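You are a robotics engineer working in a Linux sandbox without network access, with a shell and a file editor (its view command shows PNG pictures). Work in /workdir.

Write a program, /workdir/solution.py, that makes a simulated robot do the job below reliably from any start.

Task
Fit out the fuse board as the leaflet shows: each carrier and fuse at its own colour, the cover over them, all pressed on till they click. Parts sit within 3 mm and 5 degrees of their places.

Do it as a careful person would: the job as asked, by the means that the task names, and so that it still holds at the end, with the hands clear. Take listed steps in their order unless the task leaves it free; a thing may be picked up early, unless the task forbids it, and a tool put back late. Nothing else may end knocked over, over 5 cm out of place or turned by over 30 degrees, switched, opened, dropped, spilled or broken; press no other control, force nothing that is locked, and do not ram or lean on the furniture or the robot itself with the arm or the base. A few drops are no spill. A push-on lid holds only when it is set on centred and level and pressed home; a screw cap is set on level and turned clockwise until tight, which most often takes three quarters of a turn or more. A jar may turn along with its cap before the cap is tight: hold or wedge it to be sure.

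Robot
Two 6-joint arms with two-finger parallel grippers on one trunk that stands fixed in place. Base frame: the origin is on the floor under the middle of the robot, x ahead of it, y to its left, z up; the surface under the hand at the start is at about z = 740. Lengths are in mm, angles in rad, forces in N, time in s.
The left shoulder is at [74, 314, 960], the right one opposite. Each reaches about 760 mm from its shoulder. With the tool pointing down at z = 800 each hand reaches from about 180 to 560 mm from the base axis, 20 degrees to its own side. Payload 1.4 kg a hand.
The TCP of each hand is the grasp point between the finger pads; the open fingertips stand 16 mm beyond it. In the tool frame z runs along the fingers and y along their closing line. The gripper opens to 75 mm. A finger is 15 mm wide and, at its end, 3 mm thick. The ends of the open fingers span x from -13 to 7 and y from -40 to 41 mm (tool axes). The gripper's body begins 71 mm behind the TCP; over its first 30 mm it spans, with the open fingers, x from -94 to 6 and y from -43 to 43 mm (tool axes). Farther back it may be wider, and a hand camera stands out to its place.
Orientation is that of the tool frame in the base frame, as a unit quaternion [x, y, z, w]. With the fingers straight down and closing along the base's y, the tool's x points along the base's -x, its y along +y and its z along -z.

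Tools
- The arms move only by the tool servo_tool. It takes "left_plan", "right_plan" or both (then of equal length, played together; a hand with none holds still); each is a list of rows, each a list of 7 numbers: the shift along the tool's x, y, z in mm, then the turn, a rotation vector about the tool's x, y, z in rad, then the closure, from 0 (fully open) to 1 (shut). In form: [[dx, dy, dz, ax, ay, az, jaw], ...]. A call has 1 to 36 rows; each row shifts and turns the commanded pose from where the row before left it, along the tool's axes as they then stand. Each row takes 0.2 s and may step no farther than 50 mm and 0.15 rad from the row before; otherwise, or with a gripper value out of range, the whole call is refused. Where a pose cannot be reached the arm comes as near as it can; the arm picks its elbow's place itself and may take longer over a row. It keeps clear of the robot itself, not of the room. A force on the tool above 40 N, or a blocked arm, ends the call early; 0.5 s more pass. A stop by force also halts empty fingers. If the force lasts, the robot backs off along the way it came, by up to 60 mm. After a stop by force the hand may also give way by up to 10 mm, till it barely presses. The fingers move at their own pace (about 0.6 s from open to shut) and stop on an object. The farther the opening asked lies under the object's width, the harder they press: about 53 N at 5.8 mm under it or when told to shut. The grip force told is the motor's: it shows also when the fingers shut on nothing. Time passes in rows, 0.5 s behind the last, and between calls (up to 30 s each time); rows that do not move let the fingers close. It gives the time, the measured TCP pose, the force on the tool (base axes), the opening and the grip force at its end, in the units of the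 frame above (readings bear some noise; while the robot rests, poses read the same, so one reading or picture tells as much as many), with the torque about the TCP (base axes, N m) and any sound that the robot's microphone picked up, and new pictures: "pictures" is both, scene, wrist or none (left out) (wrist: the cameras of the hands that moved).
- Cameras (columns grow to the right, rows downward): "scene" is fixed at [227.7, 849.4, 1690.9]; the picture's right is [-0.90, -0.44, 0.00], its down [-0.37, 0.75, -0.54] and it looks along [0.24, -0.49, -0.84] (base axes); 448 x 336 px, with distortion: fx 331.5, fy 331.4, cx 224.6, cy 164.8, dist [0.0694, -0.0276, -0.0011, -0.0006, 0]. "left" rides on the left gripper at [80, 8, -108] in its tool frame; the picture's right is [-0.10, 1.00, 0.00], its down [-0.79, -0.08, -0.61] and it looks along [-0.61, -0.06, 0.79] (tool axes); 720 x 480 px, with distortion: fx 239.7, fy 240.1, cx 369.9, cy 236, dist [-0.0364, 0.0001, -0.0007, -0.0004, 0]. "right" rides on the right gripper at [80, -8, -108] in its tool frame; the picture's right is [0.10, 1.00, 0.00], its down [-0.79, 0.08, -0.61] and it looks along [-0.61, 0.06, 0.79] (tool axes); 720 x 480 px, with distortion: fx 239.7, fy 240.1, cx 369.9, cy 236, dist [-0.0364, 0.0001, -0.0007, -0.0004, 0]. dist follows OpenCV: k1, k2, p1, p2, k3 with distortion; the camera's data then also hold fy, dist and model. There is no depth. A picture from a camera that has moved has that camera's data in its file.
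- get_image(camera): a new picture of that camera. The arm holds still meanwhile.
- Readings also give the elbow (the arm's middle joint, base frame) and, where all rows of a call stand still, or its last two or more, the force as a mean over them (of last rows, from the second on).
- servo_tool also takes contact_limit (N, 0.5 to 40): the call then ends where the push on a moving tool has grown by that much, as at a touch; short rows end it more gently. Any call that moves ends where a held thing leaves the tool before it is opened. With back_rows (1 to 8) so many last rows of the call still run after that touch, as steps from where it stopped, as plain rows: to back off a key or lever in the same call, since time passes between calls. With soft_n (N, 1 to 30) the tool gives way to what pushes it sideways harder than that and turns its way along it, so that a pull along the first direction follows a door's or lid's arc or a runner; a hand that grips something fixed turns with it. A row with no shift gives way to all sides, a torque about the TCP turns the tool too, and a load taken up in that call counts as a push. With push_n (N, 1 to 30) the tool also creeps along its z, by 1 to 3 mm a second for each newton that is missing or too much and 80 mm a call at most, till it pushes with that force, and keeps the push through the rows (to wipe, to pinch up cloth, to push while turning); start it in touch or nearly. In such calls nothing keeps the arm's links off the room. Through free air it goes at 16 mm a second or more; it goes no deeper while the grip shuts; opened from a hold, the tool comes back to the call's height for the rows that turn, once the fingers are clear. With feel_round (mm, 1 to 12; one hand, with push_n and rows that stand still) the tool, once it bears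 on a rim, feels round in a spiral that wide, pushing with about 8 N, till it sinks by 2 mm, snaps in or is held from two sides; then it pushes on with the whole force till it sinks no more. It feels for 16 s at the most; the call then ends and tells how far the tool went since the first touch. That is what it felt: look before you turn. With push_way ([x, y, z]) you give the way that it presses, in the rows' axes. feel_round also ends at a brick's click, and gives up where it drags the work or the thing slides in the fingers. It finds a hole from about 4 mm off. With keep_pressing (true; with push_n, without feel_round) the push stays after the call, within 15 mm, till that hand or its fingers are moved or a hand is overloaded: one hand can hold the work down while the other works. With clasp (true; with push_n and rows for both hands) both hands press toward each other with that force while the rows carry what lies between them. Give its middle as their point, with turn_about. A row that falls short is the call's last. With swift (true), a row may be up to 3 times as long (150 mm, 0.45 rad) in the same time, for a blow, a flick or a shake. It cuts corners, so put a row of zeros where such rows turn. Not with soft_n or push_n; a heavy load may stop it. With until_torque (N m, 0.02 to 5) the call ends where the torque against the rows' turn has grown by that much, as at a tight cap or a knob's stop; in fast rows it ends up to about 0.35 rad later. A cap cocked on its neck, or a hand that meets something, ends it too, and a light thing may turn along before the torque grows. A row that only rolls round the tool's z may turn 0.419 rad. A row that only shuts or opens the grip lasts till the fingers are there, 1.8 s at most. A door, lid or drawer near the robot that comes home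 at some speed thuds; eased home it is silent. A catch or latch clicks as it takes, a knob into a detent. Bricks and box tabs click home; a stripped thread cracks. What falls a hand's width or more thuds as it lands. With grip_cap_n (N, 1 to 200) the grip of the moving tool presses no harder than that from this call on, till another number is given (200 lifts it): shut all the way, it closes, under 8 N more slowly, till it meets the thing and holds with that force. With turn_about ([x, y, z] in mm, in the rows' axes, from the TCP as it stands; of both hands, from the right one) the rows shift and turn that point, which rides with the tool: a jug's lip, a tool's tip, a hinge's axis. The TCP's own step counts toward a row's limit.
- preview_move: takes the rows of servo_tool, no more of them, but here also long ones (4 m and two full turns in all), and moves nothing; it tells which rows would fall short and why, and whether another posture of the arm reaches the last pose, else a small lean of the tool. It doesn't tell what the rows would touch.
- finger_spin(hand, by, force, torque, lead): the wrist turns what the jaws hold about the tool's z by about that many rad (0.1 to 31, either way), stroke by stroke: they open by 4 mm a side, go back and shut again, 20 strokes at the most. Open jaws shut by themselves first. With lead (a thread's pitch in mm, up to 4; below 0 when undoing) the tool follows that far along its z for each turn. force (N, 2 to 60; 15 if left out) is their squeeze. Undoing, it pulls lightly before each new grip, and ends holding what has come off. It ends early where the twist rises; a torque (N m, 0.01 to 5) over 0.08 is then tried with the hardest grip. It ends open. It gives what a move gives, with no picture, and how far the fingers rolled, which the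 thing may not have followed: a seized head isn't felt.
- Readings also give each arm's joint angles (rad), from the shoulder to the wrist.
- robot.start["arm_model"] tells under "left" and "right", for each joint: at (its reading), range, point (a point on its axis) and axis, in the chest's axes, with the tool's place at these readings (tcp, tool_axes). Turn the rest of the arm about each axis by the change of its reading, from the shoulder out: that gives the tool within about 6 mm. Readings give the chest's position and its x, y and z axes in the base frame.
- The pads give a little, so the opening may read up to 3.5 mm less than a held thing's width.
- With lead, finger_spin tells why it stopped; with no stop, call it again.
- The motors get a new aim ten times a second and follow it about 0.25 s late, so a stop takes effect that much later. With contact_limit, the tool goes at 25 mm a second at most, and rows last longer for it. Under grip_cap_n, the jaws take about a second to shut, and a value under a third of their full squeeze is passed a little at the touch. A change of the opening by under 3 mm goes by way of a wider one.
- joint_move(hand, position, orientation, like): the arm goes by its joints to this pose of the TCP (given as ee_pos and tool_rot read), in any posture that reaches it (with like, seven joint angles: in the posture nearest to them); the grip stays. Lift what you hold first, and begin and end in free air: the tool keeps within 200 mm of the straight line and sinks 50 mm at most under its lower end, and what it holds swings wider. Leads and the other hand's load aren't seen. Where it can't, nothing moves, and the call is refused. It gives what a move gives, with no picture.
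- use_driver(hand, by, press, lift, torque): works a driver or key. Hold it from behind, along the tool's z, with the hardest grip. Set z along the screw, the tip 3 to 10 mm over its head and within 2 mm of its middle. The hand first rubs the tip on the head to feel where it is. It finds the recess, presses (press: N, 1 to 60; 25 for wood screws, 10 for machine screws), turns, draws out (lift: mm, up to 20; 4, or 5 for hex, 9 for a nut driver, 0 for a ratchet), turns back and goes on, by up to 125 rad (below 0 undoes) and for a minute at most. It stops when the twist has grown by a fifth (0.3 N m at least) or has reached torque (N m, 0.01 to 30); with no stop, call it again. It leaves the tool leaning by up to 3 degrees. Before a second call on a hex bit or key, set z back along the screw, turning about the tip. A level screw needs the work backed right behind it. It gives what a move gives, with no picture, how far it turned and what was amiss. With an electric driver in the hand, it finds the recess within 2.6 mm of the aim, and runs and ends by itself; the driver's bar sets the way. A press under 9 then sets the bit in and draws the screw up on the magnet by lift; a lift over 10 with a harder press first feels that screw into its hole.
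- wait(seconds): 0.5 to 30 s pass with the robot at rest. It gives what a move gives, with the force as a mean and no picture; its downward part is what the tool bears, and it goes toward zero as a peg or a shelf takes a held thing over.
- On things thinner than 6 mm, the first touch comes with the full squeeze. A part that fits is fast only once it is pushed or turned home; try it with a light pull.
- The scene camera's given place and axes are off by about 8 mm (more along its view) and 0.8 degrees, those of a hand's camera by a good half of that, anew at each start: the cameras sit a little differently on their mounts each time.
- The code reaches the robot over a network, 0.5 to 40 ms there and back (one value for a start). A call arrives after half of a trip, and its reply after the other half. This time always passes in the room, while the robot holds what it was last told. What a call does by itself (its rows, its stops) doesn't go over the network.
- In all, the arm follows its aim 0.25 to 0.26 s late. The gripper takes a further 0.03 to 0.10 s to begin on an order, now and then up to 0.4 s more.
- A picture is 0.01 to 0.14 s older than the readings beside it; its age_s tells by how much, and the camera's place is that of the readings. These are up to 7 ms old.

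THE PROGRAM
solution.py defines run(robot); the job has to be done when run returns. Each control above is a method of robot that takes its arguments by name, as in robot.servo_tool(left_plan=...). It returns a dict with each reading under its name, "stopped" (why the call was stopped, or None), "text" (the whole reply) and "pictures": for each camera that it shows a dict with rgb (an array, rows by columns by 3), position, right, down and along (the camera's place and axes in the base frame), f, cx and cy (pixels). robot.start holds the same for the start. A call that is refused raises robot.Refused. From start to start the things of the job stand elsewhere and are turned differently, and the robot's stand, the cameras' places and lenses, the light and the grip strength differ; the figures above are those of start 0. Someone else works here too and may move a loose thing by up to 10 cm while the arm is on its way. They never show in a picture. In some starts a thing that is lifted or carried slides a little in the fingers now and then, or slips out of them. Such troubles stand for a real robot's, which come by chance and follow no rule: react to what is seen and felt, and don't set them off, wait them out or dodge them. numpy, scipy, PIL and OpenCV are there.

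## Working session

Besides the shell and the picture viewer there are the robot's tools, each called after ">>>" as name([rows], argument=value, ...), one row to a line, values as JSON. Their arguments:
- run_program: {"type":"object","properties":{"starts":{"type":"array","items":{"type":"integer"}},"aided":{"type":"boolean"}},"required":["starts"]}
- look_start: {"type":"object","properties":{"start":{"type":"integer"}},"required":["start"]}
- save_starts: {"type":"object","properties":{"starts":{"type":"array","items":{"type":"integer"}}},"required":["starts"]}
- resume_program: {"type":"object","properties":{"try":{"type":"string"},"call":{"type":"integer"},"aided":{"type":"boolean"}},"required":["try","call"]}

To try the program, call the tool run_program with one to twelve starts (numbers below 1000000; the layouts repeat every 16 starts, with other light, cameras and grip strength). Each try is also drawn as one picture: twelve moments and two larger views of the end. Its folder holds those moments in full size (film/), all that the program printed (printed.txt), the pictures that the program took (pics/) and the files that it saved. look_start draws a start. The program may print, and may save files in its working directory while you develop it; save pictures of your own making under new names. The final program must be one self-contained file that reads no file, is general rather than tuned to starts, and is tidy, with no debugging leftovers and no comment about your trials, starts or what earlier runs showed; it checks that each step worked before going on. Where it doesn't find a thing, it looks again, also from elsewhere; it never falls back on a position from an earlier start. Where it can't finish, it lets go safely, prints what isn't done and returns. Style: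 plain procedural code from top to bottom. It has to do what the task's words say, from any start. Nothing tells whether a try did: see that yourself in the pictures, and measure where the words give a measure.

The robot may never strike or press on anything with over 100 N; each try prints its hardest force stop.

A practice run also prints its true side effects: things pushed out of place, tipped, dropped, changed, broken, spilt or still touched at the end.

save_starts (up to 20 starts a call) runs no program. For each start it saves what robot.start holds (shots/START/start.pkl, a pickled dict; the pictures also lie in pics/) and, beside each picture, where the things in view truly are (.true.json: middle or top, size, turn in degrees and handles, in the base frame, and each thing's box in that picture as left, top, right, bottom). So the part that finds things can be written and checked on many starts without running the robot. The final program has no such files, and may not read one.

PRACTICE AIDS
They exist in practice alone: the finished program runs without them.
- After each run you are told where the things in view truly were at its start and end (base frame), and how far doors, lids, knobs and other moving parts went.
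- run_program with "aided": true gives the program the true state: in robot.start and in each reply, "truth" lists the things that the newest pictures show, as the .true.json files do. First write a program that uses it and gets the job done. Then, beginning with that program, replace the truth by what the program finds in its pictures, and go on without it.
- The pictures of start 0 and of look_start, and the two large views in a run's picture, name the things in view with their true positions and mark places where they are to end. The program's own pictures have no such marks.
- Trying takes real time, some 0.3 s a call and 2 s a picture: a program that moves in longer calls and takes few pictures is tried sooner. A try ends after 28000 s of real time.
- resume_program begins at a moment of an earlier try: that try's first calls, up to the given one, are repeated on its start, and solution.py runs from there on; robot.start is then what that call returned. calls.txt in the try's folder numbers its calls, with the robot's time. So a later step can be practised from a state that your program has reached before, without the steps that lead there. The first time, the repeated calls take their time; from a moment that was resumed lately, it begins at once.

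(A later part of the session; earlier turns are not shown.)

```bash
cd /workdir && cmp solution.py src/final_v4.py && echo same && ls runs/068_start228 && cat runs/068_start228/printed.txt && wc -l runs/068_start228/calls.txt && ls runs/068_start228/film && ls runs/068_start228/pics | tail -60
```

```text
same
calls.txt
film
film.png
pics
printed.txt
solution.py
blue carrier: the fingers did not close on it squarely; looking again
blue carrier: it slipped out of the fingers; looking again
yellow carrier: it is no longer where it was; looking again
cover: it slipped out of the fingers; looking again
cover: it is no longer where it was; looking again
cover: it is no longer where it was; looking again
cover: it is no longer where it was; looking again
cover: it is no longer where it was; looking again
cover: it is no longer where it was; looking again
cover: it is no longer where it was; looking again
cover: it is no longer where it was; looking again
cover: it is not to be seen; looking again
cover: it is not to be seen; looking again
cover: it is no longer where it was; looking again
cover: it is no longer where it was; looking again
cover: it is not to be seen; looking again
cover: it is not to be seen; looking again
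cover: it is no longer where it was; looking again
cover: it is not to be seen; looking again
cover: it is not to be seen; looking again
cover: it is not to be seen; looking again
cover: it is not to be seen; looking again
cover: it is not to be seen; looking again
cover: it is no longer where it was; looking again
cover: it is not to be seen; looking again
cover: it is not to be seen; looking again
cover: it is not to be seen; looking again
cover: it is not to be seen; looking again
cover: it is not to be seen; looking again
cover: it is not to be seen; looking again
cover: it is no longer where it was; looking again
cover: it is not to be seen; looking again
Giving up: a cover could not be seated. Not seated: cover
1383 runs/068_start228/calls.txt
00_0s.png
01_84s.png
02_153s.png
03_320s.png
04_636s.png
05_874s.png
06_1200s.png
07_1478s.png
08_2021s.png
09_2764s.png
10_3072s.png
11_3532s.png
922_left.json
922_left.png
924_left.json
924_left.png
926_left.json
926_left.png
928_left.json
928_left.png
931_right.json
931_right.png
933_right.json
933_right.png
935_right.json
935_right.png
938_left.json
938_left.png
940_left.json
940_left.png
946_left.json
946_left.png
948_left.json
948_left.png
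950_left.json
950_left.png
953_left.json
953_left.png
956_right.json
956_right.png
958_right.json
958_right.png
960_right.json
960_right.png
962_right.json
962_right.png
964_right.json
964_right.png
971_left.json
971_left.png
973_left.json
973_left.png
975_left.json
975_left.png
977_left.json
977_left.png
980_right.json
980_right.png
982_right.json
982_right.png
984_right.json
984_right.png
988_left.json
988_left.png
989_left.json
989_left.png
991_left.json
991_left.png
997_left.json
997_left.png
999_left.json
999_left.png
```

```bash
cd /workdir && wc -l p/*.py && grep -n "^def " solution.py
```

```text
   26 p/01_head.py
   87 p/02_geom.py
   94 p/03_kin.py
  125 p/04_move.py
  171 p/05_cam.py
  118 p/06_board.py
  224 p/07_parts.py
  172 p/08_scene.py
  196 p/09_plan.py
  155 p/10_look.py
  389 p/11_act.py
  102 p/12_run.py
 1859 total
29:def pose(shift=(0, 0, 0), turn=(0, 0, 0)):
39:def as_vector(T):
45:def inverse(T):
52:def apply(T, points):
57:def between(A, B, share):
63:def raised(T, height):
67:def backed(T, way, shut=False):
72:def levelled(T, height):
76:def length(vectors):
80:def unit(vectors):
84:def grid(xs, ys, height, spacing):
89:def box(T, low, high):
94:def distance(points, boxes):
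103:def behind(points, eye, boxes):
125:def forward(q):
133:def backward(T):
151:def levers(q):
157:def tool_at(arm, q):
162:def joints_for(arm, T):
168:def slack(q):
173:def jacobian(arm, q, point):
182:def read_pose(arm):
187:def take_readings(arm, reply):
198:def new_arm(robot, name, side):
217:def lifting(arm, q, point):
222:def regain_command(arm):
233:def play(arm, commands, gap=None, picture=False):
259:def lead(arm, q, step):
264:def follow(arm, path, **options):
272:def glide(arm, T, pace=8.0, **options):
286:def nudge(arm, step, **options):
295:def settle(arm, T, point, tolerance, span=30, height=None, rounds=6):
321:def push(arm, point, force):
336:def new_view(arm, picture):
346:def project(view, points):
358:def rays(view, pixels):
364:def on_level(view, pixels, height):
370:def sample(image, pixels):
378:def finger_outlines(gap):
382:def clear_mask(view):
393:def in_sight(view, points, boxes=()):
397:def along_lines(starts, ends, spacing, margin):
408:def any_edge(profiles):
412:def find_edges(view, points, ways, reach, strength):
425:def doubt(shift, turn):
430:def fit_edges(view, prior, spread, outline, reaches, strength=any_edge, faintest=3.0, bleed=0.01):
457:def calibrate_camera(arm, views):
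484:def has_tint(rgb, colour, shade=False, glare=False, faded=0.0):
492:def patches(view, colour):
509:def rectangle(middle, half_x, half_y, spacing, facing=None):
525:def board_boxes(T):
530:def fit_board(view, T, spread, reaches, boxes=()):
542:def colours_agree(view, T, boxes):
550:def search_board(view, boxes=()):
583:def calibrate(world, views):
619:def new_part(kind, colour, body, metal=(), rests=(), seat=(0, 0, 0)):
634:def rings(*profile):
639:def new_carrier(index):
650:def new_fuse(index):
656:def new_cover():
664:def mark(part):
669:def part_boxes(part, T):
673:def part_outline(part, eye):
689:def fit_part(view, part, T, spread, reach):
726:def close_up(view, part, poses):
746:def likeness(view, part, poses):
761:def metal_match(view, part, T):
772:def rest_guesses(part, pixel, view, solids):
789:def tumbled_guesses(part, pixel, views, solids):
807:def best_shifted(view, part, T):
812:def weigh_guess(part, T, oddness, views, solids, tumbled=False):
832:def right_way_up(part, fit, views, solids):
847:def fixtures(world):
852:def obstacles(world, *ignored):
859:def nearest_views(views, place):
865:def track(view, part, reach, scope=0):
889:def mean_over(views, images, points):
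896:def longest_run(flags):
902:def find_table(views):
911:def find_holder(views, coloured, wooden, half):
930:def find_holders(world, views):
945:def find_leaflet(arms, views):
967:def search_part(world, part, views, least_score):
1019:def finger_balls(gap):
1028:def part_balls(part, T):
1035:def room(poses, balls, boxes, floor=0.0):
1043:def opening_for(width):
1047:def holds_for(part):
1066:def strain(arm, poses, boxes, widths=None, slanted=False):
1084:def blindness(arm, poses):
1089:def pick_variants(part):
1099:def seat_variants(part):
1106:def free_spots(world, part, rests):
1117:def new_step(kind, arm, hold, width, variant=np.eye(4), target=None):
1122:def plan_step(world, part):
1158:def pointing(arm, places, leans, rolls):
1165:def pinch_places(part):
1176:def plan_pinch(world, part):
1210:def tucked(swing):
1214:def eased_path(arm, stops):
1223:def travel(world, arm, goal, gap=None, direct=False):
1239:def park(world, arm):
1246:def look(arm):
1256:def look_at(world, arm, place, away, roll, lean=0.0):
1269:def look_around(world, offset=0.0):
1279:def board_sightings(views):
1288:def get_bearings(world):
1310:def find_things(world, views):
1320:def move_board(world, T):
1329:def survey(world):
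1340:def seated_boxes(world):
1344:def inspect(world, part):
1369:def lowering(arm, depth):
1374:def hovering(arm, T, height):
1379:def touch_down(arm, T):
1385:def holding(arm):
1389:def set_gap(arm, gap):
1393:def rise(arm, height):
1404:def texture(view):
1410:def skin(view, part, T):
1421:def fit_grip(arm, view):
1436:def follow_cover(arm, view):
1458:def check_grip(arm, view):
1483:def hover_over(world, part, step):
1494:def line_up(part, step):
1507:def draw_in(world, arm):
1518:def pick_up(world, part, step):
1548:def let_go(arm):
1558:def set_down(world, arm, spot):
1572:def reachable(arm, T):
1579:def sight_board(world, arm):
1595:def land(world, arm, landing):
1611:def foot(arm):
1616:def offset_from(world, arm, place):
1622:def press_home(world, arm, seat):
1641:def depth_error(arm, sunk):
1648:def place_error(arm):
1656:def learn_from_miss(arm, sunk):
1669:def slopes(arm):
1674:def try_seat(world, arm, seat, shift):
1702:def seat_load(world, arm, seat):
1729:def put_aside(world, arm):
1742:def clear_hands(world):
1752:def reach_for(world, part, planner):
1764:def bring_to_seat(world, part):
1791:def fit_out(world, kind):
1802:def run(robot):
```

View /workdir/runs/068_start228/film.png

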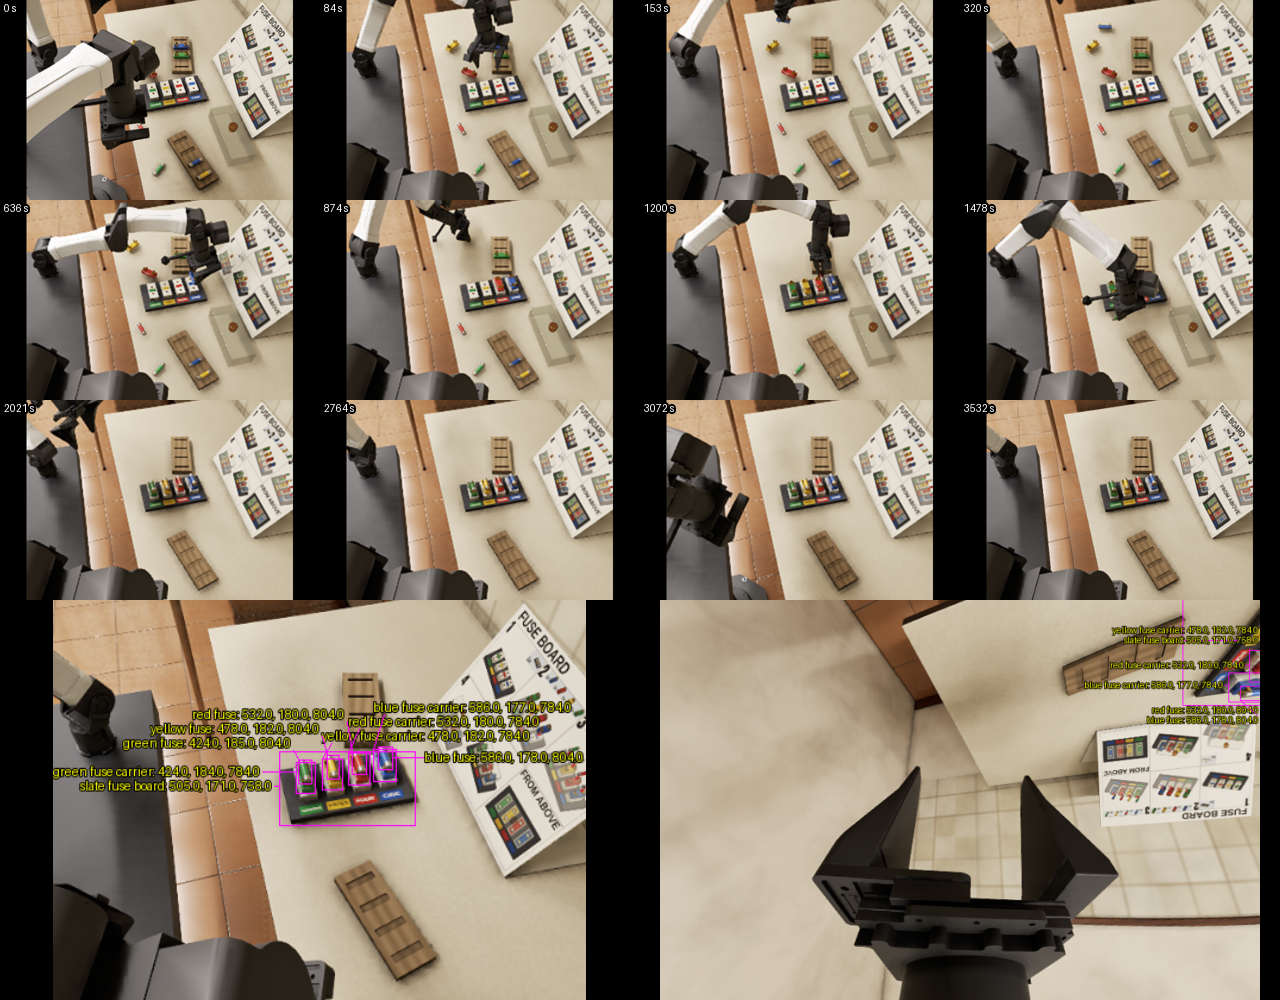

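```bash
cd /workdir && sed -n 1,28p solution.py && sed -n 110,335p solution.py
```

```text
"""Fit out the fuse board: four carriers, then four fuses, then the cover.

Lengths are in mm and angles in rad. Poses are 4 x 4 matrices in a frame that is the robot's base
frame raised to the table top. The readings of the arms are a few degrees off, so both arms are
first calibrated on the board; every grasp and every insertion is then guided by the hand cameras.
"""
import itertools
from types import SimpleNamespace

import cv2
import numpy as np
from scipy.linalg import block_diag
from scipy.optimize import least_squares
from scipy.spatial import ConvexHull
from scipy.spatial.transform import Rotation

X, Y, Z = np.eye(3)
CORNERS = np.array(list(itertools.product((-1.0, 1.0), repeat=3)))
TABLE_HEIGHT = 740.0
COLOURS = ("green", "yellow", "red", "blue")


class Trouble(Exception):
    """A step did not work out."""


# ---------------------------------------------------------------- poses

        hidden |= (far.min(1) > np.maximum(near.max(1), 0)) & (near.max(1) < 1)
    return hidden


# ---------------------------------------------------------------- arm model

SHOULDER = np.array([60.0, 300.0, 0.0])          # of the left arm, from the chest
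LINKS = np.array([(0, 0, 0), (20, 0, 0), (0, 0, 264), (-60, 0, 245), (0, 0, 73.9), (0, 0, 0), (44, 0, 166.4)])
AXES = np.array([Z, Y, Y, Y, X, Z])
LOWEST = np.array([-1.5, -0.9, 0.27, -1.5, -1.5, -2.02])
HIGHEST = np.array([1.5, 2.02, 2.9, 1.5, 1.5, 2.02])
STRETCHED = 0.77                                   # with the elbow straighter than this, fine steps go astray
DROOP = np.array([0, 2, 1.5, 10, 0, 0]) * 1e-5     # unread give of the joints, rad per mm of lever


def forward(q):
    """Tool pose relative to the shoulder."""
    T = np.eye(4)
    for i in range(6):
        T = T @ pose(LINKS[i], np.multiply.outer(q[..., i], AXES[i]))
    return T @ pose(LINKS[6])


def backward(T):
    """Elbow-up joints for tool poses relative to the shoulder; NaN beyond the arm's length."""
    wrist = T[..., :3, 3] - T[..., :3, :3] @ LINKS[6]
    swing = np.arctan2(wrist[..., 1], wrist[..., 0])
    outward = np.cos(swing) * T[..., 0, 2] + np.sin(swing) * T[..., 1, 2]
    across = np.cos(swing)[..., None] * T[..., 1, :3] - np.sin(swing)[..., None] * T[..., 0, :3]
    pitch = np.arctan2(outward, T[..., 2, 2]) % (2 * np.pi)
    out = length(wrist[..., :2]) - LINKS[1, 0] - LINKS[4, 2] * np.sin(pitch)
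    up = wrist[..., 2] - LINKS[4, 2] * np.cos(pitch)
    upper, fore = length(LINKS[2:4])
    with np.errstate(invalid="ignore"):
        bend = np.arccos((out ** 2 + up ** 2 - upper ** 2 - fore ** 2) / (2 * upper * fore))
    shoulder = np.arctan2(out, up) - np.arctan2(fore * np.sin(bend), upper + fore * np.cos(bend))
    elbow = bend - np.arctan2(LINKS[3, 0], LINKS[3, 2])
    return np.stack([swing, shoulder, elbow, pitch - shoulder - elbow, -np.arcsin(np.clip(across[..., 2], -1, 1)),
                     np.arctan2(across[..., 0], across[..., 1])], -1)


def levers(q):
    """How far out the weight lies that each joint bears."""
    out = np.sin(np.cumsum(q[..., 1:4], -1) - [0, 0.24, 0]) * [528, 252, 110]
    return out @ np.tril(np.ones((3, 3))) @ np.eye(6)[1:4]


def tool_at(arm, q):
    """Where the tool truly is at these joint readings."""
    return arm.base @ forward(q + arm.zero + DROOP * levers(q))


def joints_for(arm, T):
    """The joint readings at which the tool truly is at T."""
    q = backward(inverse(arm.base) @ T) - arm.zero
    return q - DROOP * levers(q)


def slack(q):
    """How far the joints are from their nearest stop; negative where out of reach."""
    return np.nan_to_num(np.minimum(q - LOWEST, HIGHEST - q).min(-1), nan=-1.0)


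def jacobian(arm, q, point):
    """Shift of a point that rides with the tool, and turn of the tool, for each joint."""
    T, columns = arm.base, []
    for link, axis, angle in zip(LINKS, AXES, q + arm.zero):
        T = T @ pose(link, axis * angle)
        columns.append(np.r_[np.cross(T[:3, :3] @ axis, point - T[:3, 3]), T[:3, :3] @ axis])
    return np.array(columns).T


def read_pose(arm):
    turn = Rotation.from_quat(arm.reply[arm.name + "_tool_rot"]).as_rotvec()
    return pose(arm.reply[arm.name + "_ee_pos"] - arm.shoulder, turn)


def take_readings(arm, reply):
    """Store a reply; the coarse joint readings are refined with the finer TCP reading."""
    arm.reply, arm.gap = reply, reply[arm.name + "_finger_gap"]
    arm.clicks += any(sound in str(reply.get("heard")) for sound in ("snap", "click"))
    j = reply[arm.name + "_joint angles"]
    q = np.array([j[0], j[1], j[3], j[4], j[5] - np.pi / 2, j[6]]) * [-arm.side, 1, 1, 1, -arm.side, -arm.side]
    places = forward(q + np.vstack([np.zeros(6), np.eye(6) * 1e-4]))[:, :3, 3]
    rates = (places[1:] - places[0]) / 1e-4
    arm.q = q + rates @ np.linalg.solve(rates.T @ rates + 1e3 * np.eye(3), read_pose(arm)[:3, 3] - places[0])


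def new_arm(robot, name, side):
    arm = SimpleNamespace(robot=robot, name=name, side=side, zero=np.zeros(6), mount=None, jaw=0.0, clicks=0,
                          balance=np.ones(3, np.float32), load=None, adrift=False, parked=False)
    arm.shoulder = np.round(robot.start["chest position"]) + SHOULDER * [1, side, 1]
    arm.base = pose(arm.shoulder - TABLE_HEIGHT * Z)
    take_readings(arm, robot.start)
    arm.command, arm.aim, arm.stickiness = read_pose(arm), arm.q, np.zeros((2, 6))
    return arm


# ---------------------------------------------------------------- driving the soft joints

FRICTION = np.array([9, 4, 4, 12, 14, 14]) * 1e-3         # lead of the command at which an unloaded joint slips
FRICTION_RISE = np.array([0, 4.1, 4, 9, 0, 0]) * 1e-5     # and what each mm of lever adds to it
SAG = np.array([0, -5, -3, 0, 0, 0]) * 1e-3               # lead that makes up for uncompensated weight
STIFFNESS = np.array([80, 80, 80, 10, 10, 10]) * 1e3      # N mm / rad
WEIGHT = {"carrier": 0.4, "fuse": 0.15, "cover": 2.0}     # N


def lifting(arm, q, point):
    """The lead of the command that lifts a point of the tool with one newton."""
    return jacobian(arm, q, apply(tool_at(arm, q), [point])[0])[2] / STIFFNESS


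def regain_command(arm):
    """After the robot has changed the commanded pose by itself, set that to the pose which it reads."""
    position, orientation, like = (list(arm.reply[arm.name + key]) for key in ("_ee_pos", "_tool_rot", "_joint angles"))
    try:
        reply = arm.robot.joint_move(hand=arm.name, position=position, orientation=orientation, like=like)
        arm.command, arm.aim, arm.adrift = read_pose(arm), arm.q, False
        take_readings(arm, reply)
    except arm.robot.Refused:
        arm.adrift = True


def play(arm, commands, gap=None, picture=False):
    """Lead the command through these joint values, a row each, bearing the load. False if the robot stopped early."""
    if gap is not None:
        arm.jaw = float(np.clip(1 - gap / 75, 0, 1))
    rows, arm.aim = [], commands[-1]
    lift, point = (WEIGHT[arm.load.kind], arm.grip[:3, 3]) if arm.load else (0, PAD)
    for T in forward(np.array(commands) + SAG + lift * lifting(arm, arm.aim, point)):
        parts = 2
        while parts > 1:
            step = as_vector(inverse(arm.command) @ T)
            parts = np.ceil(max(length(step[:3]) / 49, length(step[3:]) / 0.147, 1))
            row = np.r_[np.round(step[:3] / parts, 1), np.round(step[3:] / parts, 3), arm.jaw]
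            arm.command = arm.command @ pose(row[:3], row[3:6])
            rows.append(row.tolist())
    while rows:
        plan, rows = rows[:36], rows[36:]
        reply = arm.robot.servo_tool(**{arm.name + "_plan": plan}, pictures="wrist" if picture and not rows else "none")
        take_readings(arm, reply)
        arm.adrift |= bool(reply["stopped"]) or "out of reach" in reply["text"]
        if reply["stopped"]:
            arm.command, arm.aim, rows = read_pose(arm), arm.q, []
    if arm.adrift and not picture:
        regain_command(arm)
    return not reply["stopped"]


def lead(arm, q, step):
    """How far the command has to be ahead of each joint for it to move this way."""
    return np.sign(step) * (FRICTION + FRICTION_RISE * abs(levers(q)) + np.where(step > 0, *arm.stickiness))


def follow(arm, path, **options):
    """Move along joint values, with the command ahead by just the friction."""
    steps = np.diff(np.vstack([arm.q, path]), axis=0)
    leads = lead(arm, path, steps) * np.clip(abs(steps) * len(path) / 0.004, 0, 1)
    ahead = path + leads
    return play(arm, [arm.q + 0.8 * leads[0], *ahead, ahead[-1], path[-1] + 0.5 * leads[-1]], **options)


def glide(arm, T, pace=8.0, **options):
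    """Move the tool straight to T at so many mm a row."""
    now = tool_at(arm, arm.q)
    step = as_vector(inverse(now) @ T)
    count = int(max(length(step[:3]), length(step[3:]) * 200) / pace) + 2
    path = joints_for(arm, between(now, T, np.arange(1, count + 1) / count))
    if slack(path[-1]) < -0.02:
        raise Trouble("a pose is out of reach")
    # A nearly straight elbow has to turn far for each mm, and would swing on beyond its aim if it were hurried.
    path = np.vstack([arm.q, path[slack(path) >= -0.02]])
    counts = 1 + np.int32(abs(np.diff(np.minimum(path[:, 2], STRETCHED))) / 0.012)
    return follow(arm, np.vstack([np.linspace(*ends, n + 1)[1:] for *ends, n in zip(path, path[1:], counts)]), **options)


def nudge(arm, step, **options):
    """A short pulse beyond the friction: steps finer than those of a joint that sticks and slips."""
    before = arm.q
    pulse = before + lead(arm, before, step) + 1.2 * step
    play(arm, [pulse, pulse, before + step], **options)
    missing = np.clip((step - (arm.q - before)) * np.sign(step), -0.003, 0.003)
    arm.stickiness = np.clip(arm.stickiness + 0.5 * missing * [step > 0, step < 0], -0.008, 0.008)


def settle(arm, T, point, tolerance, span=30, height=None, rounds=6):
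    """Nudge until a point of the tool is within tolerance of where it is at T, with little twist.

    height is the weight of a miss in height; left out, the tool may stay somewhat too high but hardly too low.
    """
    for _ in range(rounds):
        now = tool_at(arm, arm.q)
        place = apply(now, [point])[0]
        miss, rates = np.r_[apply(T, [point])[0] - place, as_vector(T @ inverse(now))[3:]], jacobian(arm, arm.q, place)
        weights = np.diag([1, 1, height or (0.28 if miss[2] > 0 else 0.14), span / 2, span / 2, span])
        weights[:2, 2] = -rates[:2, 1] / rates[2, 1]
        miss, rates = weights @ miss, weights @ rates
        if length(miss) < tolerance or arm.q[2] < STRETCHED:
            return True
        choices = []
        for used in itertools.product((0, 1), repeat=6):
            step = np.linalg.lstsq(rates * used, miss, rcond=None)[0] * used
            scatter = (np.array([1.5, 2.5, 2.5, 1.2, 1.2, 1.5]) / 1000 + 0.15 * abs(step)) * used
            choices.append((np.square(miss - rates @ step).sum() + np.square(rates * scatter).sum(), step))
        nudge(arm, min(choices[1:], key=lambda choice: choice[0])[1])
    if rounds > 4 and length(miss) > 2 * tolerance:
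        regain_command(arm)
        arm.stickiness /= 2
    return False


def push(arm, point, force):
    """Press down at a point of the tool for a moment, by asking each joint for its share of the torque."""
    step = -force * lifting(arm, arm.q, point)
    shares = (0.2, 0.4, 0.6, 0.8, 1, 1, 1, 1, 1, 0.7, 0.4, 0.1)
    play(arm, arm.q + np.outer(shares, step) + lead(arm, arm.q, step) * [0, 1, 0, 0, 0, 0])


# ---------------------------------------------------------------- pictures

# Outline of the finger on the +y side as the hand camera sees it, with y counted from its pad.
FINGER_OUTLINE = np.array([(-58, 0.8, -60), (-42, 0.7, -35), (-19.3, 0.5, 0), (-5.3, 0.5, 16), (5.4, 0.5, 16), (5.4, 2, 16),
                           (7.2, 6.8, -13), (7.6, 24, -54), (7.6, 24, -64)])
PALM_OUTLINE = np.array([(9, -62, -62), (9, 62, -62), (-10, 42, -125), (-10, -42, -125)])
```

```bash
cd /workdir && sed -n 1005,1368p solution.py
```

```text
            part.tumbled = best.tumbled


# ---------------------------------------------------------------- planning

# Balls (x, y, z, radius) round the hand's camera, its bracket, the motor, the wrist and the finger rails.
HAND = np.array([(86, 0, -116, 23), (55, 0, -117, 12), (25, 0, -117, 12), (-44, 0, -105, 40), (-44, 0, -160, 55),
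                 (-92, 0, -54, 4), *((x, y, -76, 16) for x in (-6, -32, -57, -83) for y in (-29, -10, 10, 29))], float)
PAD = np.array([0.0, 0.0, 10.0])        # the point between the fingers at which parts are held
HALF_TURNS = pose(turn=[(0, 0, 0), (0, 0, np.pi)])
LIFT = 50.0
RELAY_COST = 2.0


def finger_balls(gap):
    """Points all over the fingers."""
    z = np.array([16, 11, 6, 0, -8, -18, -30, -41, -52, -63])
    backs = np.interp(-z, (-16, 0, 52), (-5.3, -21, -95))
    thicknesses = np.interp(-z, -FINGER_OUTLINE[5:, 2], FINGER_OUTLINE[5:, 1] + 1.5)
    return np.array([(x, side * (gap / 2 + y), height, 0) for height, back, thickness in zip(z, backs, thicknesses)
                     for x in np.linspace(back, 5.5, 3 - int(back / 25)) for y in (0, thickness) for side in (-1, 1)])


def part_balls(part, T):
    """Points all over the underside of a part."""
    low = min(middle[2, 3] - half[2] for middle, half in part_boxes(part, np.eye(4)))
    points = [(x * part.half[0], y * part.half[1], low) for x in np.linspace(-1, 1, 9) for y in (-1, 0, 1)]
    return np.c_[apply(T, np.multiply(points, [1.8 if part.kind == "fuse" else 1, 1, 1])), np.zeros(len(points))]


def room(poses, balls, boxes, floor=0.0):
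    """How near the balls come to a box or to the floor, which is the table top, at each pose."""
    middles = apply(poses, balls[:, :3])
    low, high = middles.reshape(-1, 3).min(0, initial=1e4), middles.reshape(-1, 3).max(0, initial=-1e4)
    near = [(T, half) for T, half in boxes if length(T[:3, 3] - np.clip(T[:3, 3], low, high)) < length(half) + 100]
    return (np.minimum(distance(middles, near), middles[..., 2] - floor) - balls[:, 3]).min(-1)


def opening_for(width):
    return min(width + 18, 75)


def holds_for(part):
    """The ways to hold a part: tool poses in its frame, its widths between the pads, and how awkward they are."""
    if part.kind == "cover":
        ways = [(heading, (0, 0, 44), 28, 0) for heading in np.arange(12) * np.pi / 12]
    elif part.kind == "fuse":
        ground = -7 if part.pose[2, 3] < 10 else -3
        ways = [(0, (0, 0, ground), 13.5, 0), (0, (-4, 0, ground), 13.5, 0.1), (np.pi / 2, (0, 0, ground), 51, 1)]
    else:
        ways = [(0, (x, 0, 3.3), 26, (x / 15) ** 2) for x in (0, -10, 10, -24, 24)] + [(np.pi / 2, (0, 0, 2.5), 68, 0.8)]
    holds = []
    for heading, place, width, cost in ways:
        for lean in np.radians(range(-180, 180, 6) if width == 68 else range(-66, 67, 6)):
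            on_tiptoe = (6 * np.cos(lean) + 5.4 * abs(np.sin(lean))) * (part.kind == "fuse")
            hold = pose(place + Z * on_tiptoe, Z * heading) @ pose(turn=Y * (np.pi - lean)) @ pose(-PAD)
            failures = sum(np.allclose(hold[:3, :3], other[:3, :3]) for other in part.tried)
            holds.append((hold, width, cost + 0.15 * failures ** 2))
    return [np.array(column) for column in zip(*holds)]


def strain(arm, poses, boxes, widths=None, slanted=False):
    """How near each tool pose is to the arm's limits or to a collision; infinite where it cannot be taken.

    With widths the fingers count too. Slanted, they may close in any direction, and it costs to pass close by things.
    """
    q = joints_for(arm, poses)
    ease = np.minimum(slack(q), slack(joints_for(arm, backed(poses, LIFT))) + 0.02)
    costs = np.interp(q[..., 2] - STRETCHED, (-0.5, 0, 0.08, 0.25), (8, 3, 0.5, 0)) + 1 + poses[..., 2, 2]
    free, chosen = np.zeros(ease.shape), (ease > 0) & ((abs(poses[..., 2, 1]) < 0.75) | slanted) & (poses[..., 2, 2] < 0)
    free[chosen] = room(poses[chosen], HAND, boxes)
    for width in () if widths is None else np.unique(widths):
        chosen = (free > 0) & (widths == width)
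        fingers = finger_balls(opening_for(width))
        passing, lowest = room(poses[chosen], fingers, boxes, floor=-20), room(poses[chosen], fingers, [])
        costs[chosen] += np.where(np.minimum(passing, lowest) > -1, slanted * 12 / np.maximum(2 + passing, 1), np.inf)
    return np.where(free > 0, costs + 0.08 / (abs(ease) + 0.04) + 5 / (abs(free) + 3), np.inf)


def blindness(arm, poses):
    """The cost of tool poses at which the camera sees the fingertips from low down."""
    return np.interp(poses[..., 2, :3] @ unit(arm.mount[:3, 3] - PAD), (-0.15, 0, 0.6), (3, 1, 0))


def pick_variants(part):
    """Turns of the part that leave it as it is or that the closing fingers undo, with their costs."""
    turns = [(0, 0, 0), (0.2, 0, 0), (-0.2, 0, 0)]
    if part.kind == "carrier" and (part.pose[2, 3] < 25 or part.pose[2, 2] < 0.98):
        turns = list(itertools.product((0, -0.2, 0.2), [0], (0, -0.25, 0.25, -0.5, 0.5)))
    elif part.kind != "fuse":
        turns = turns[:1]
    return (pose(turn=turns)[:, None] @ HALF_TURNS).reshape(-1, 4, 4), np.repeat(8 * length(np.array(turns)), 2)


def seat_variants(part):
    """The equally good poses of a seated part in the board's frame, with their costs."""
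    rolls = np.radians(np.arange(-40, 41, 8)) if part.kind == "fuse" else np.zeros(1)
    seats = part.seat @ pose(turn=np.outer(rolls, X))[:, None] @ HALF_TURNS
    return seats.reshape(-1, 4, 4), np.repeat(1.5 * abs(rolls), 2)


def free_spots(world, part, rests):
    """Poses of a part on bare table, in pairs that look alike, with costs for being near the edge or other things."""
    spacing, overhang, wanted = {"carrier": (35, 0, 30), "fuse": (35, 0, 15), "cover": (22, 25, 15)}[part.kind]
    places = pose(grid((230, 600), (-160, 620), 0, spacing).reshape(-1, 1, 3), np.outer(np.arange(6) * np.pi / 6, Z))
    outline = apply(raised(places, 10 + part.rests[0][2]), part_balls(part, np.eye(4))[:, :3])
    from_edge = overhang - distance(outline, [world.table])
    margin = np.minimum(distance(outline, obstacles(world, part)), 0.6 * from_edge).min(-1)
    ways = np.vstack([pose(Z * height, X * roll) @ HALF_TURNS for roll, _, height in rests])
    return (places[margin > 12, None] @ ways).reshape(-1, 4, 4), np.repeat(wanted / margin[margin > 12], len(ways))


def new_step(kind, arm, hold, width, variant=np.eye(4), target=None):
    """One handling of a part: the tool goes to grasp in the part's frame, and once shut it is at hold."""
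    return SimpleNamespace(kind=kind, arm=arm, grasp=variant @ hold, hold=hold, width=width, target=target)


def plan_step(world, part):
    """The first grasp and its goal on the easiest way to the seat, by way of up to three stops on the table."""
    holds, widths, awkwardness = holds_for(part)
    variants, variant_costs = pick_variants(part)
    seats, seat_costs = seat_variants(part)
    first, last = part.pose @ variants[:, None] @ holds, world.board @ seats[:, None] @ holds
    picks = np.array([strain(arm, first, obstacles(world), widths) + 3 * blindness(arm, first) + variant_costs[:, None]
                      + awkwardness for arm in world.arms])
    ends = np.array([1.5 * strain(arm, last, obstacles(world, part), widths) + 6 * blindness(arm, last) + seat_costs[:, None]
                     + awkwardness + np.interp(length((last - arm.base)[..., :2, 3]), (520, 720), (0, 8))
                     for arm in world.arms])
    # The fingers can take a fuse in between its clips only from the sides and fairly upright.
    ends[..., (widths == 51) | (widths == 13.5) & (abs(holds[:, 2, 0] + 0.27) > 0.42)] = np.inf
    picks[:, 2:, widths == 68] = np.inf
    ends += 1.5 * (widths == 68) + 30 * np.maximum(holds[:, 2, 0], 0) * (widths == 13.5)
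    totals = picks.min(1, keepdims=True) + ends
    if totals.min() > RELAY_COST + 1.5 or part.tumbled:
        toppled = bool(part.kind == "carrier" and part.pose[2, 2] < 0.8)
        rests = part.rests[:1] + [(-np.pi / 2, 0, 13), (np.pi / 2, 0, 13)] * toppled
        spots, spot_costs = free_spots(world, part, rests)
        bulks = fixtures(world) + [(other.pose, other.half + 14) for other in world.parts
                                   if other is not part and other.pose is not None]
        stops = np.array([strain(arm, spots[:, None] @ holds, bulks) for arm in world.arms])
        again, onward = stops + 3 * blindness(world.arms[0], spots[:, None] @ holds) + awkwardness, ends
        for _ in range(3):
            rest = (again + onward.min(1, keepdims=True)).min((0, 2)).reshape(-1, 2).min(1).repeat(2)
            onward = np.concatenate([ends, stops + (rest + spot_costs + RELAY_COST)[:, None]], 1)
        totals = picks.min(1, keepdims=True) + onward
        totals[:, :len(seats) * part.tumbled] = np.inf
    if totals.min() == np.inf:
        return plan_pinch(world, part)
    side, goal, hold = np.unravel_index(totals.argmin(), totals.shape)
    kind, target = ("seat", seats[goal]) if goal < len(seats) else ("relay", spots[goal - len(seats)])
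    return new_step(kind, world.arms[side], holds[hold], widths[hold], variants[picks[side, :, hold].argmin()], target)


def pointing(arm, places, leans, rolls):
    """Tool poses at places, with the fingers leant away from the shoulder and rolled."""
    outward = places - arm.base[:3, 3]
    return (pose(places, np.multiply.outer(np.arctan2(outward[..., 1], outward[..., 0]), Z))
            @ pose(turn=np.outer(np.pi - leans, Y)) @ pose(turn=np.outer(rolls, Z)))


def pinch_places(part):
    """Where in its frame a part can be pinched, how wide it is there, and how poor a hold that gives."""
    if part.kind == "cover":
        return np.array([(*mark(part), 28, 0)])
    if part.kind == "fuse":
        return np.array([(x, 0, 0, 13.5, abs(x) / 13) for x in (0, -19, 19)])
    one_end = [(18, 0, 0, 26, 1.3), (23, 0, 0, 26, 2), (28, 0, 0, 26, 4), (0, 9, 0, 26, 4), (27.6, 0, 14, 10, 7),
               (part.metal[4][0][0, 3], 0, -16, 4, 7), (20, 9, 17, 3, 8), (20, -9, 17, 3, 8)]
    return np.array([(0, 0, 0, 26, 0), *one_end, *np.multiply(one_end, [-1, -1, 1, 1, 1])])


def plan_pinch(world, part):
    """A pinch of any slant on a part that offers no square grasp, by which to bring it to a better place."""
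    arm = min(world.arms, key=lambda arm: length(part.pose[:3, 3] - arm.base[:3, 3]))
    ways = itertools.product(pinch_places(part), (0, 3, 6, 9), np.arange(-0.4, 1.4, 0.05), np.arange(-1.95, 2, 0.15))
    *place, widths, costs, heights, leans, rolls = np.array([(*place, *stance) for place, *stance in ways]).T
    poses = raised(pointing(arm, apply(part.pose, np.transpose(place)), leans, rolls), heights) @ pose(-PAD)
    holds = inverse(part.pose) @ poses
    closing = abs(holds[:, :3, 1])
    if part.kind == "carrier":
        costs = costs + 40 * (1 - np.where(widths > 20, closing[:, 1:].max(1), closing[:, 1]))
        widths = 4 * np.round(widths * closing[:, 1:].sum(1) / 4)
    elif part.kind == "fuse":
        costs = costs + 40 * (1 - length(closing[:, 1:]))
    # A camera that looks from low down tells little about distance, so the fingers reach by turns more and less far.
    sights = unit(poses[:, :3, :3] @ (PAD - arm.mount[:3, 3]))
    aims = pose(sights * [1, 1, 0] * (1 - sights[:, 2:] ** 2) * next(part.overreach)) @ poses
    costs = costs + 0.02 * heights ** 2 + 0.4 * leans ** 2 + np.where(slack(joints_for(arm, aims)) > 0, 0, np.inf)
    totals = np.full(len(poses), np.inf)
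    for batch in np.array_split(np.argsort(costs), 40):
        if costs[batch[0]] + 2 < totals.min():
            totals[batch] = costs[batch] + strain(arm, poses[batch], obstacles(world), widths[batch], slanted=True)
    if totals.min() == np.inf:
        raise Trouble("it is out of reach")
    best = totals.argmin()
    return new_step("pinch", arm, holds[best], widths[best], inverse(part.pose) @ aims[best] @ inverse(holds[best]))


# ---------------------------------------------------------------- getting about and looking

TUCKED = np.array([0, -0.45, 1.75, 1.3, 0, 0])      # drawn in, with the camera overlooking the table
PARKING = {"left": 0.7, "right": -0.3}
OUTLOOKS = {"left": (0.9, 0.3, -0.2, -0.7), "right": (-0.1, 0.4, 0.9)}


def tucked(swing):
    return np.r_[swing, TUCKED[1:]]


def eased_path(arm, stops):
    """Joint values, a row each, through these stops, with a gentle start and end."""
    spans = np.maximum(abs(np.diff(stops, axis=0)).max(1) / 0.11,
                       length(np.diff(tool_at(arm, stops)[:, :3, 3], axis=0)) / 35)
    reached = np.r_[0, np.cumsum(spans + 1e-6)]
    steps = (1 - np.cos(np.linspace(0, np.pi, int(1.5 * reached[-1]) + 4)[1:])) / 2 * reached[-1]
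    return np.stack([np.interp(steps, reached, joint) for joint in stops.T], 1)


def travel(world, arm, goal, gap=None, direct=False):
    """Go to these joints, drawing the arm in on the way as far as it takes to clear everything."""
    for other in world.arms:
        if other is not arm and not other.parked:
            park(world, other)
    arm.parked = False
    balls = np.vstack([HAND, finger_balls(max(arm.gap, gap or 0))] + ([part_balls(arm.load, arm.grip)] if arm.load else []))
    for share in (0, 0.05, 0.1, 0.2, 0.35, 0.6, 1):
        path = eased_path(arm, np.array([arm.q, *(q + share * (tucked(q[0]) - q) for q in (arm.q, goal)), goal]))
        free = room(tool_at(arm, path), balls, obstacles(world))
        if direct or free.min() > min(20, free[0] - 2, free[-1] - 2):
            break
    if not follow(arm, path, gap=gap):
        raise Trouble("it slipped out of the fingers" if arm.load and not holding(arm) else "the arm was stopped on its way")


def park(world, arm):
    if not arm.parked:
        arm.parked = True
        travel(world, arm, tucked(PARKING[arm.name]))
        arm.parked = True


def look(arm):
    """A view from the hand camera, once the arm has come to rest."""
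    for _ in range(5):
        before = arm.q
        play(arm, [arm.aim], picture=True)
        if abs(arm.q - before).max() < 0.0015:
            break
    return new_view(arm, arm.reply["pictures"][arm.name])


def look_at(world, arm, place, away, roll, lean=0.0):
    """A view with the fingers pointing at a place, as nearly as may be from so far away, so rolled and leant."""
    choices = np.array(list(itertools.product(away + np.arange(0, 400, 20), roll * np.array([1, 0.7, 0.4, 0]),
                                              np.arange(0, 1.25, 0.1))))
    poses = pointing(arm, place, choices[:, 2], choices[:, 1]) @ pose(np.outer(choices[:, 0], -Z))
    q = joints_for(arm, poses)
    usable = (slack(q) > 0.03) & (q[:, 2] > 0.7) & (room(poses, np.r_[HAND, finger_balls(75)[::7]], obstacles(world)) > 30)
    costs = np.where(usable, abs(choices - [away, roll, lean]) @ [0.01, 1.5, 0.7], np.inf)
    goal = q[costs.argmin()] if usable.any() else tucked(np.arctan2(*(place - arm.base[:3, 3])[1::-1]))
    travel(world, arm, goal, 75)
    return look(arm)


def look_around(world, offset=0.0):
    """Views of the whole table from both hands."""
    views = []
    for arm in world.arms:
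        for swing in OUTLOOKS[arm.name]:
            travel(world, arm, tucked(swing) + offset * np.array([0.5, 1, -0.5, 0, 0, 1]), 75)
            views.append(look(arm))
    return views


def board_sightings(views):
    """The views that show the board, each with the board's pose as its camera has it."""
    for view in views:
        fit = search_board(view)
        if fit:
            view.board, view.spread = inverse(view.camera) @ fit.pose, fit.spread
            yield view


def get_bearings(world):
    """Calibrate the cameras and the arms, and find the table and all that is on it."""
    for arm in world.arms:
        follow(arm, eased_path(arm, np.array([arm.q, tucked(arm.q[0]), tucked(PARKING[arm.name])])), gap=75)
        arm.parked = True
    views = look_around(world)
    for arm in world.arms:
        calibrate_camera(arm, [view for view in views if view.arm is arm])
    sightings = list(board_sightings(views)) or list(board_sightings(look_around(world, 0.25)))
    if not sightings:
        raise Trouble("the board is not to be seen")
    for arm in [*world.arms[::-1], None]:
        calibrate(world, sightings)
        for view in views:
            view.camera = tool_at(view.arm, view.q) @ view.arm.mount
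        world.table, world.leaflet = find_table(views), find_leaflet(world.arms, views)
        if arm:
            sightings += board_sightings([look_at(world, arm, world.board[:3, 3] + 30 * Z, *stance)
                                          for stance in ((170, 0, 0.6), (130, -1.2, 0.2), (120, 0, 0), (130, 1.2, 0.2))])
    find_things(world, views)


def find_things(world, views):
    """Find the holders and all parts that are not yet seated; a faint likeness will do until they are inspected."""
    find_holders(world, views)
    loose = [part for part in world.parts if not part.seated]
    for part in loose:
        part.pose = None
    for part in loose:
        search_part(world, part, views, 0.12)


def move_board(world, T):
    """Note where the board stands now, with all that is seated on it."""
    if length(as_vector(inverse(world.board) @ levelled(T, 0)) * [1, 1, 1, 100, 100, 100]) > 6:
        world.board = levelled(T, 0)
    for part in world.parts:
        if part.seated:
            part.pose = world.board @ part.seat


def survey(world):
    """Look over the whole table afresh, from other places than last time."""
    world.surveys += 1
    views = look_around(world, 0.12 * (world.surveys % 3))
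    fits = [search_board(view, seated_boxes(world)) for view in views]
    if any(fits):
        move_board(world, max(filter(None, fits), key=lambda fit: fit.hits).pose)
    world.table = find_table(views)
    find_things(world, views)


def seated_boxes(world):
    return [piece for part in world.parts if part.seated and part.kind != "cover" for piece in part_boxes(part, part.pose)]


def inspect(world, part):
    """Find a part's pose from two close views."""
    if part.pose is None:
        raise Trouble("it is not to be seen")
    place = apply(part.pose, [mark(part)])[0]
    arm = min(world.arms, key=lambda arm: length(place - arm.base[:3, 3]) + 100 * arm.parked)
    sideways = np.interp(length((place - arm.base[:3, 3])[:2]), (540, 660), (0.8, 1.5))
    rolls = sorted((-sideways, sideways), key=lambda roll: abs(roll - arm.q[5]))
    search_part(world, part, [look_at(world, arm, place, 100, roll) for roll in rolls], 0.33)
    if part.pose is None:
        part.sought.append(place[:2])
        raise Trouble("it is no longer where it was")


# ---------------------------------------------------------------- handling the parts

# Heights above its seat at which a part is lined up on its way down, and at which it first touches.
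STAGES = {"carrier": (40, 21, 14), "fuse": (34, 14, 5.7), "cover": (72, 44, 27, 19)}
FOOT = {"carrier": -21, "fuse": 0, "cover": -30}
# Where to try next, along and across the pads, when a part will not go in where it is seen to fit.
SEARCH = {"carrier": [(0, 0), (2.2, 0), (-2.2, 0), (4.4, 0), (-4.4, 0), (0, 1.5), (0, -1.5)],
          "fuse": [(0, 0), (1.6, 0), (-1.6, 0), (3.2, 0), (-3.2, 0)],
          "cover": [(0, 0), (1.2, 0), (-1.2, 0), (0, 1.2), (0, -1.2)]}
```

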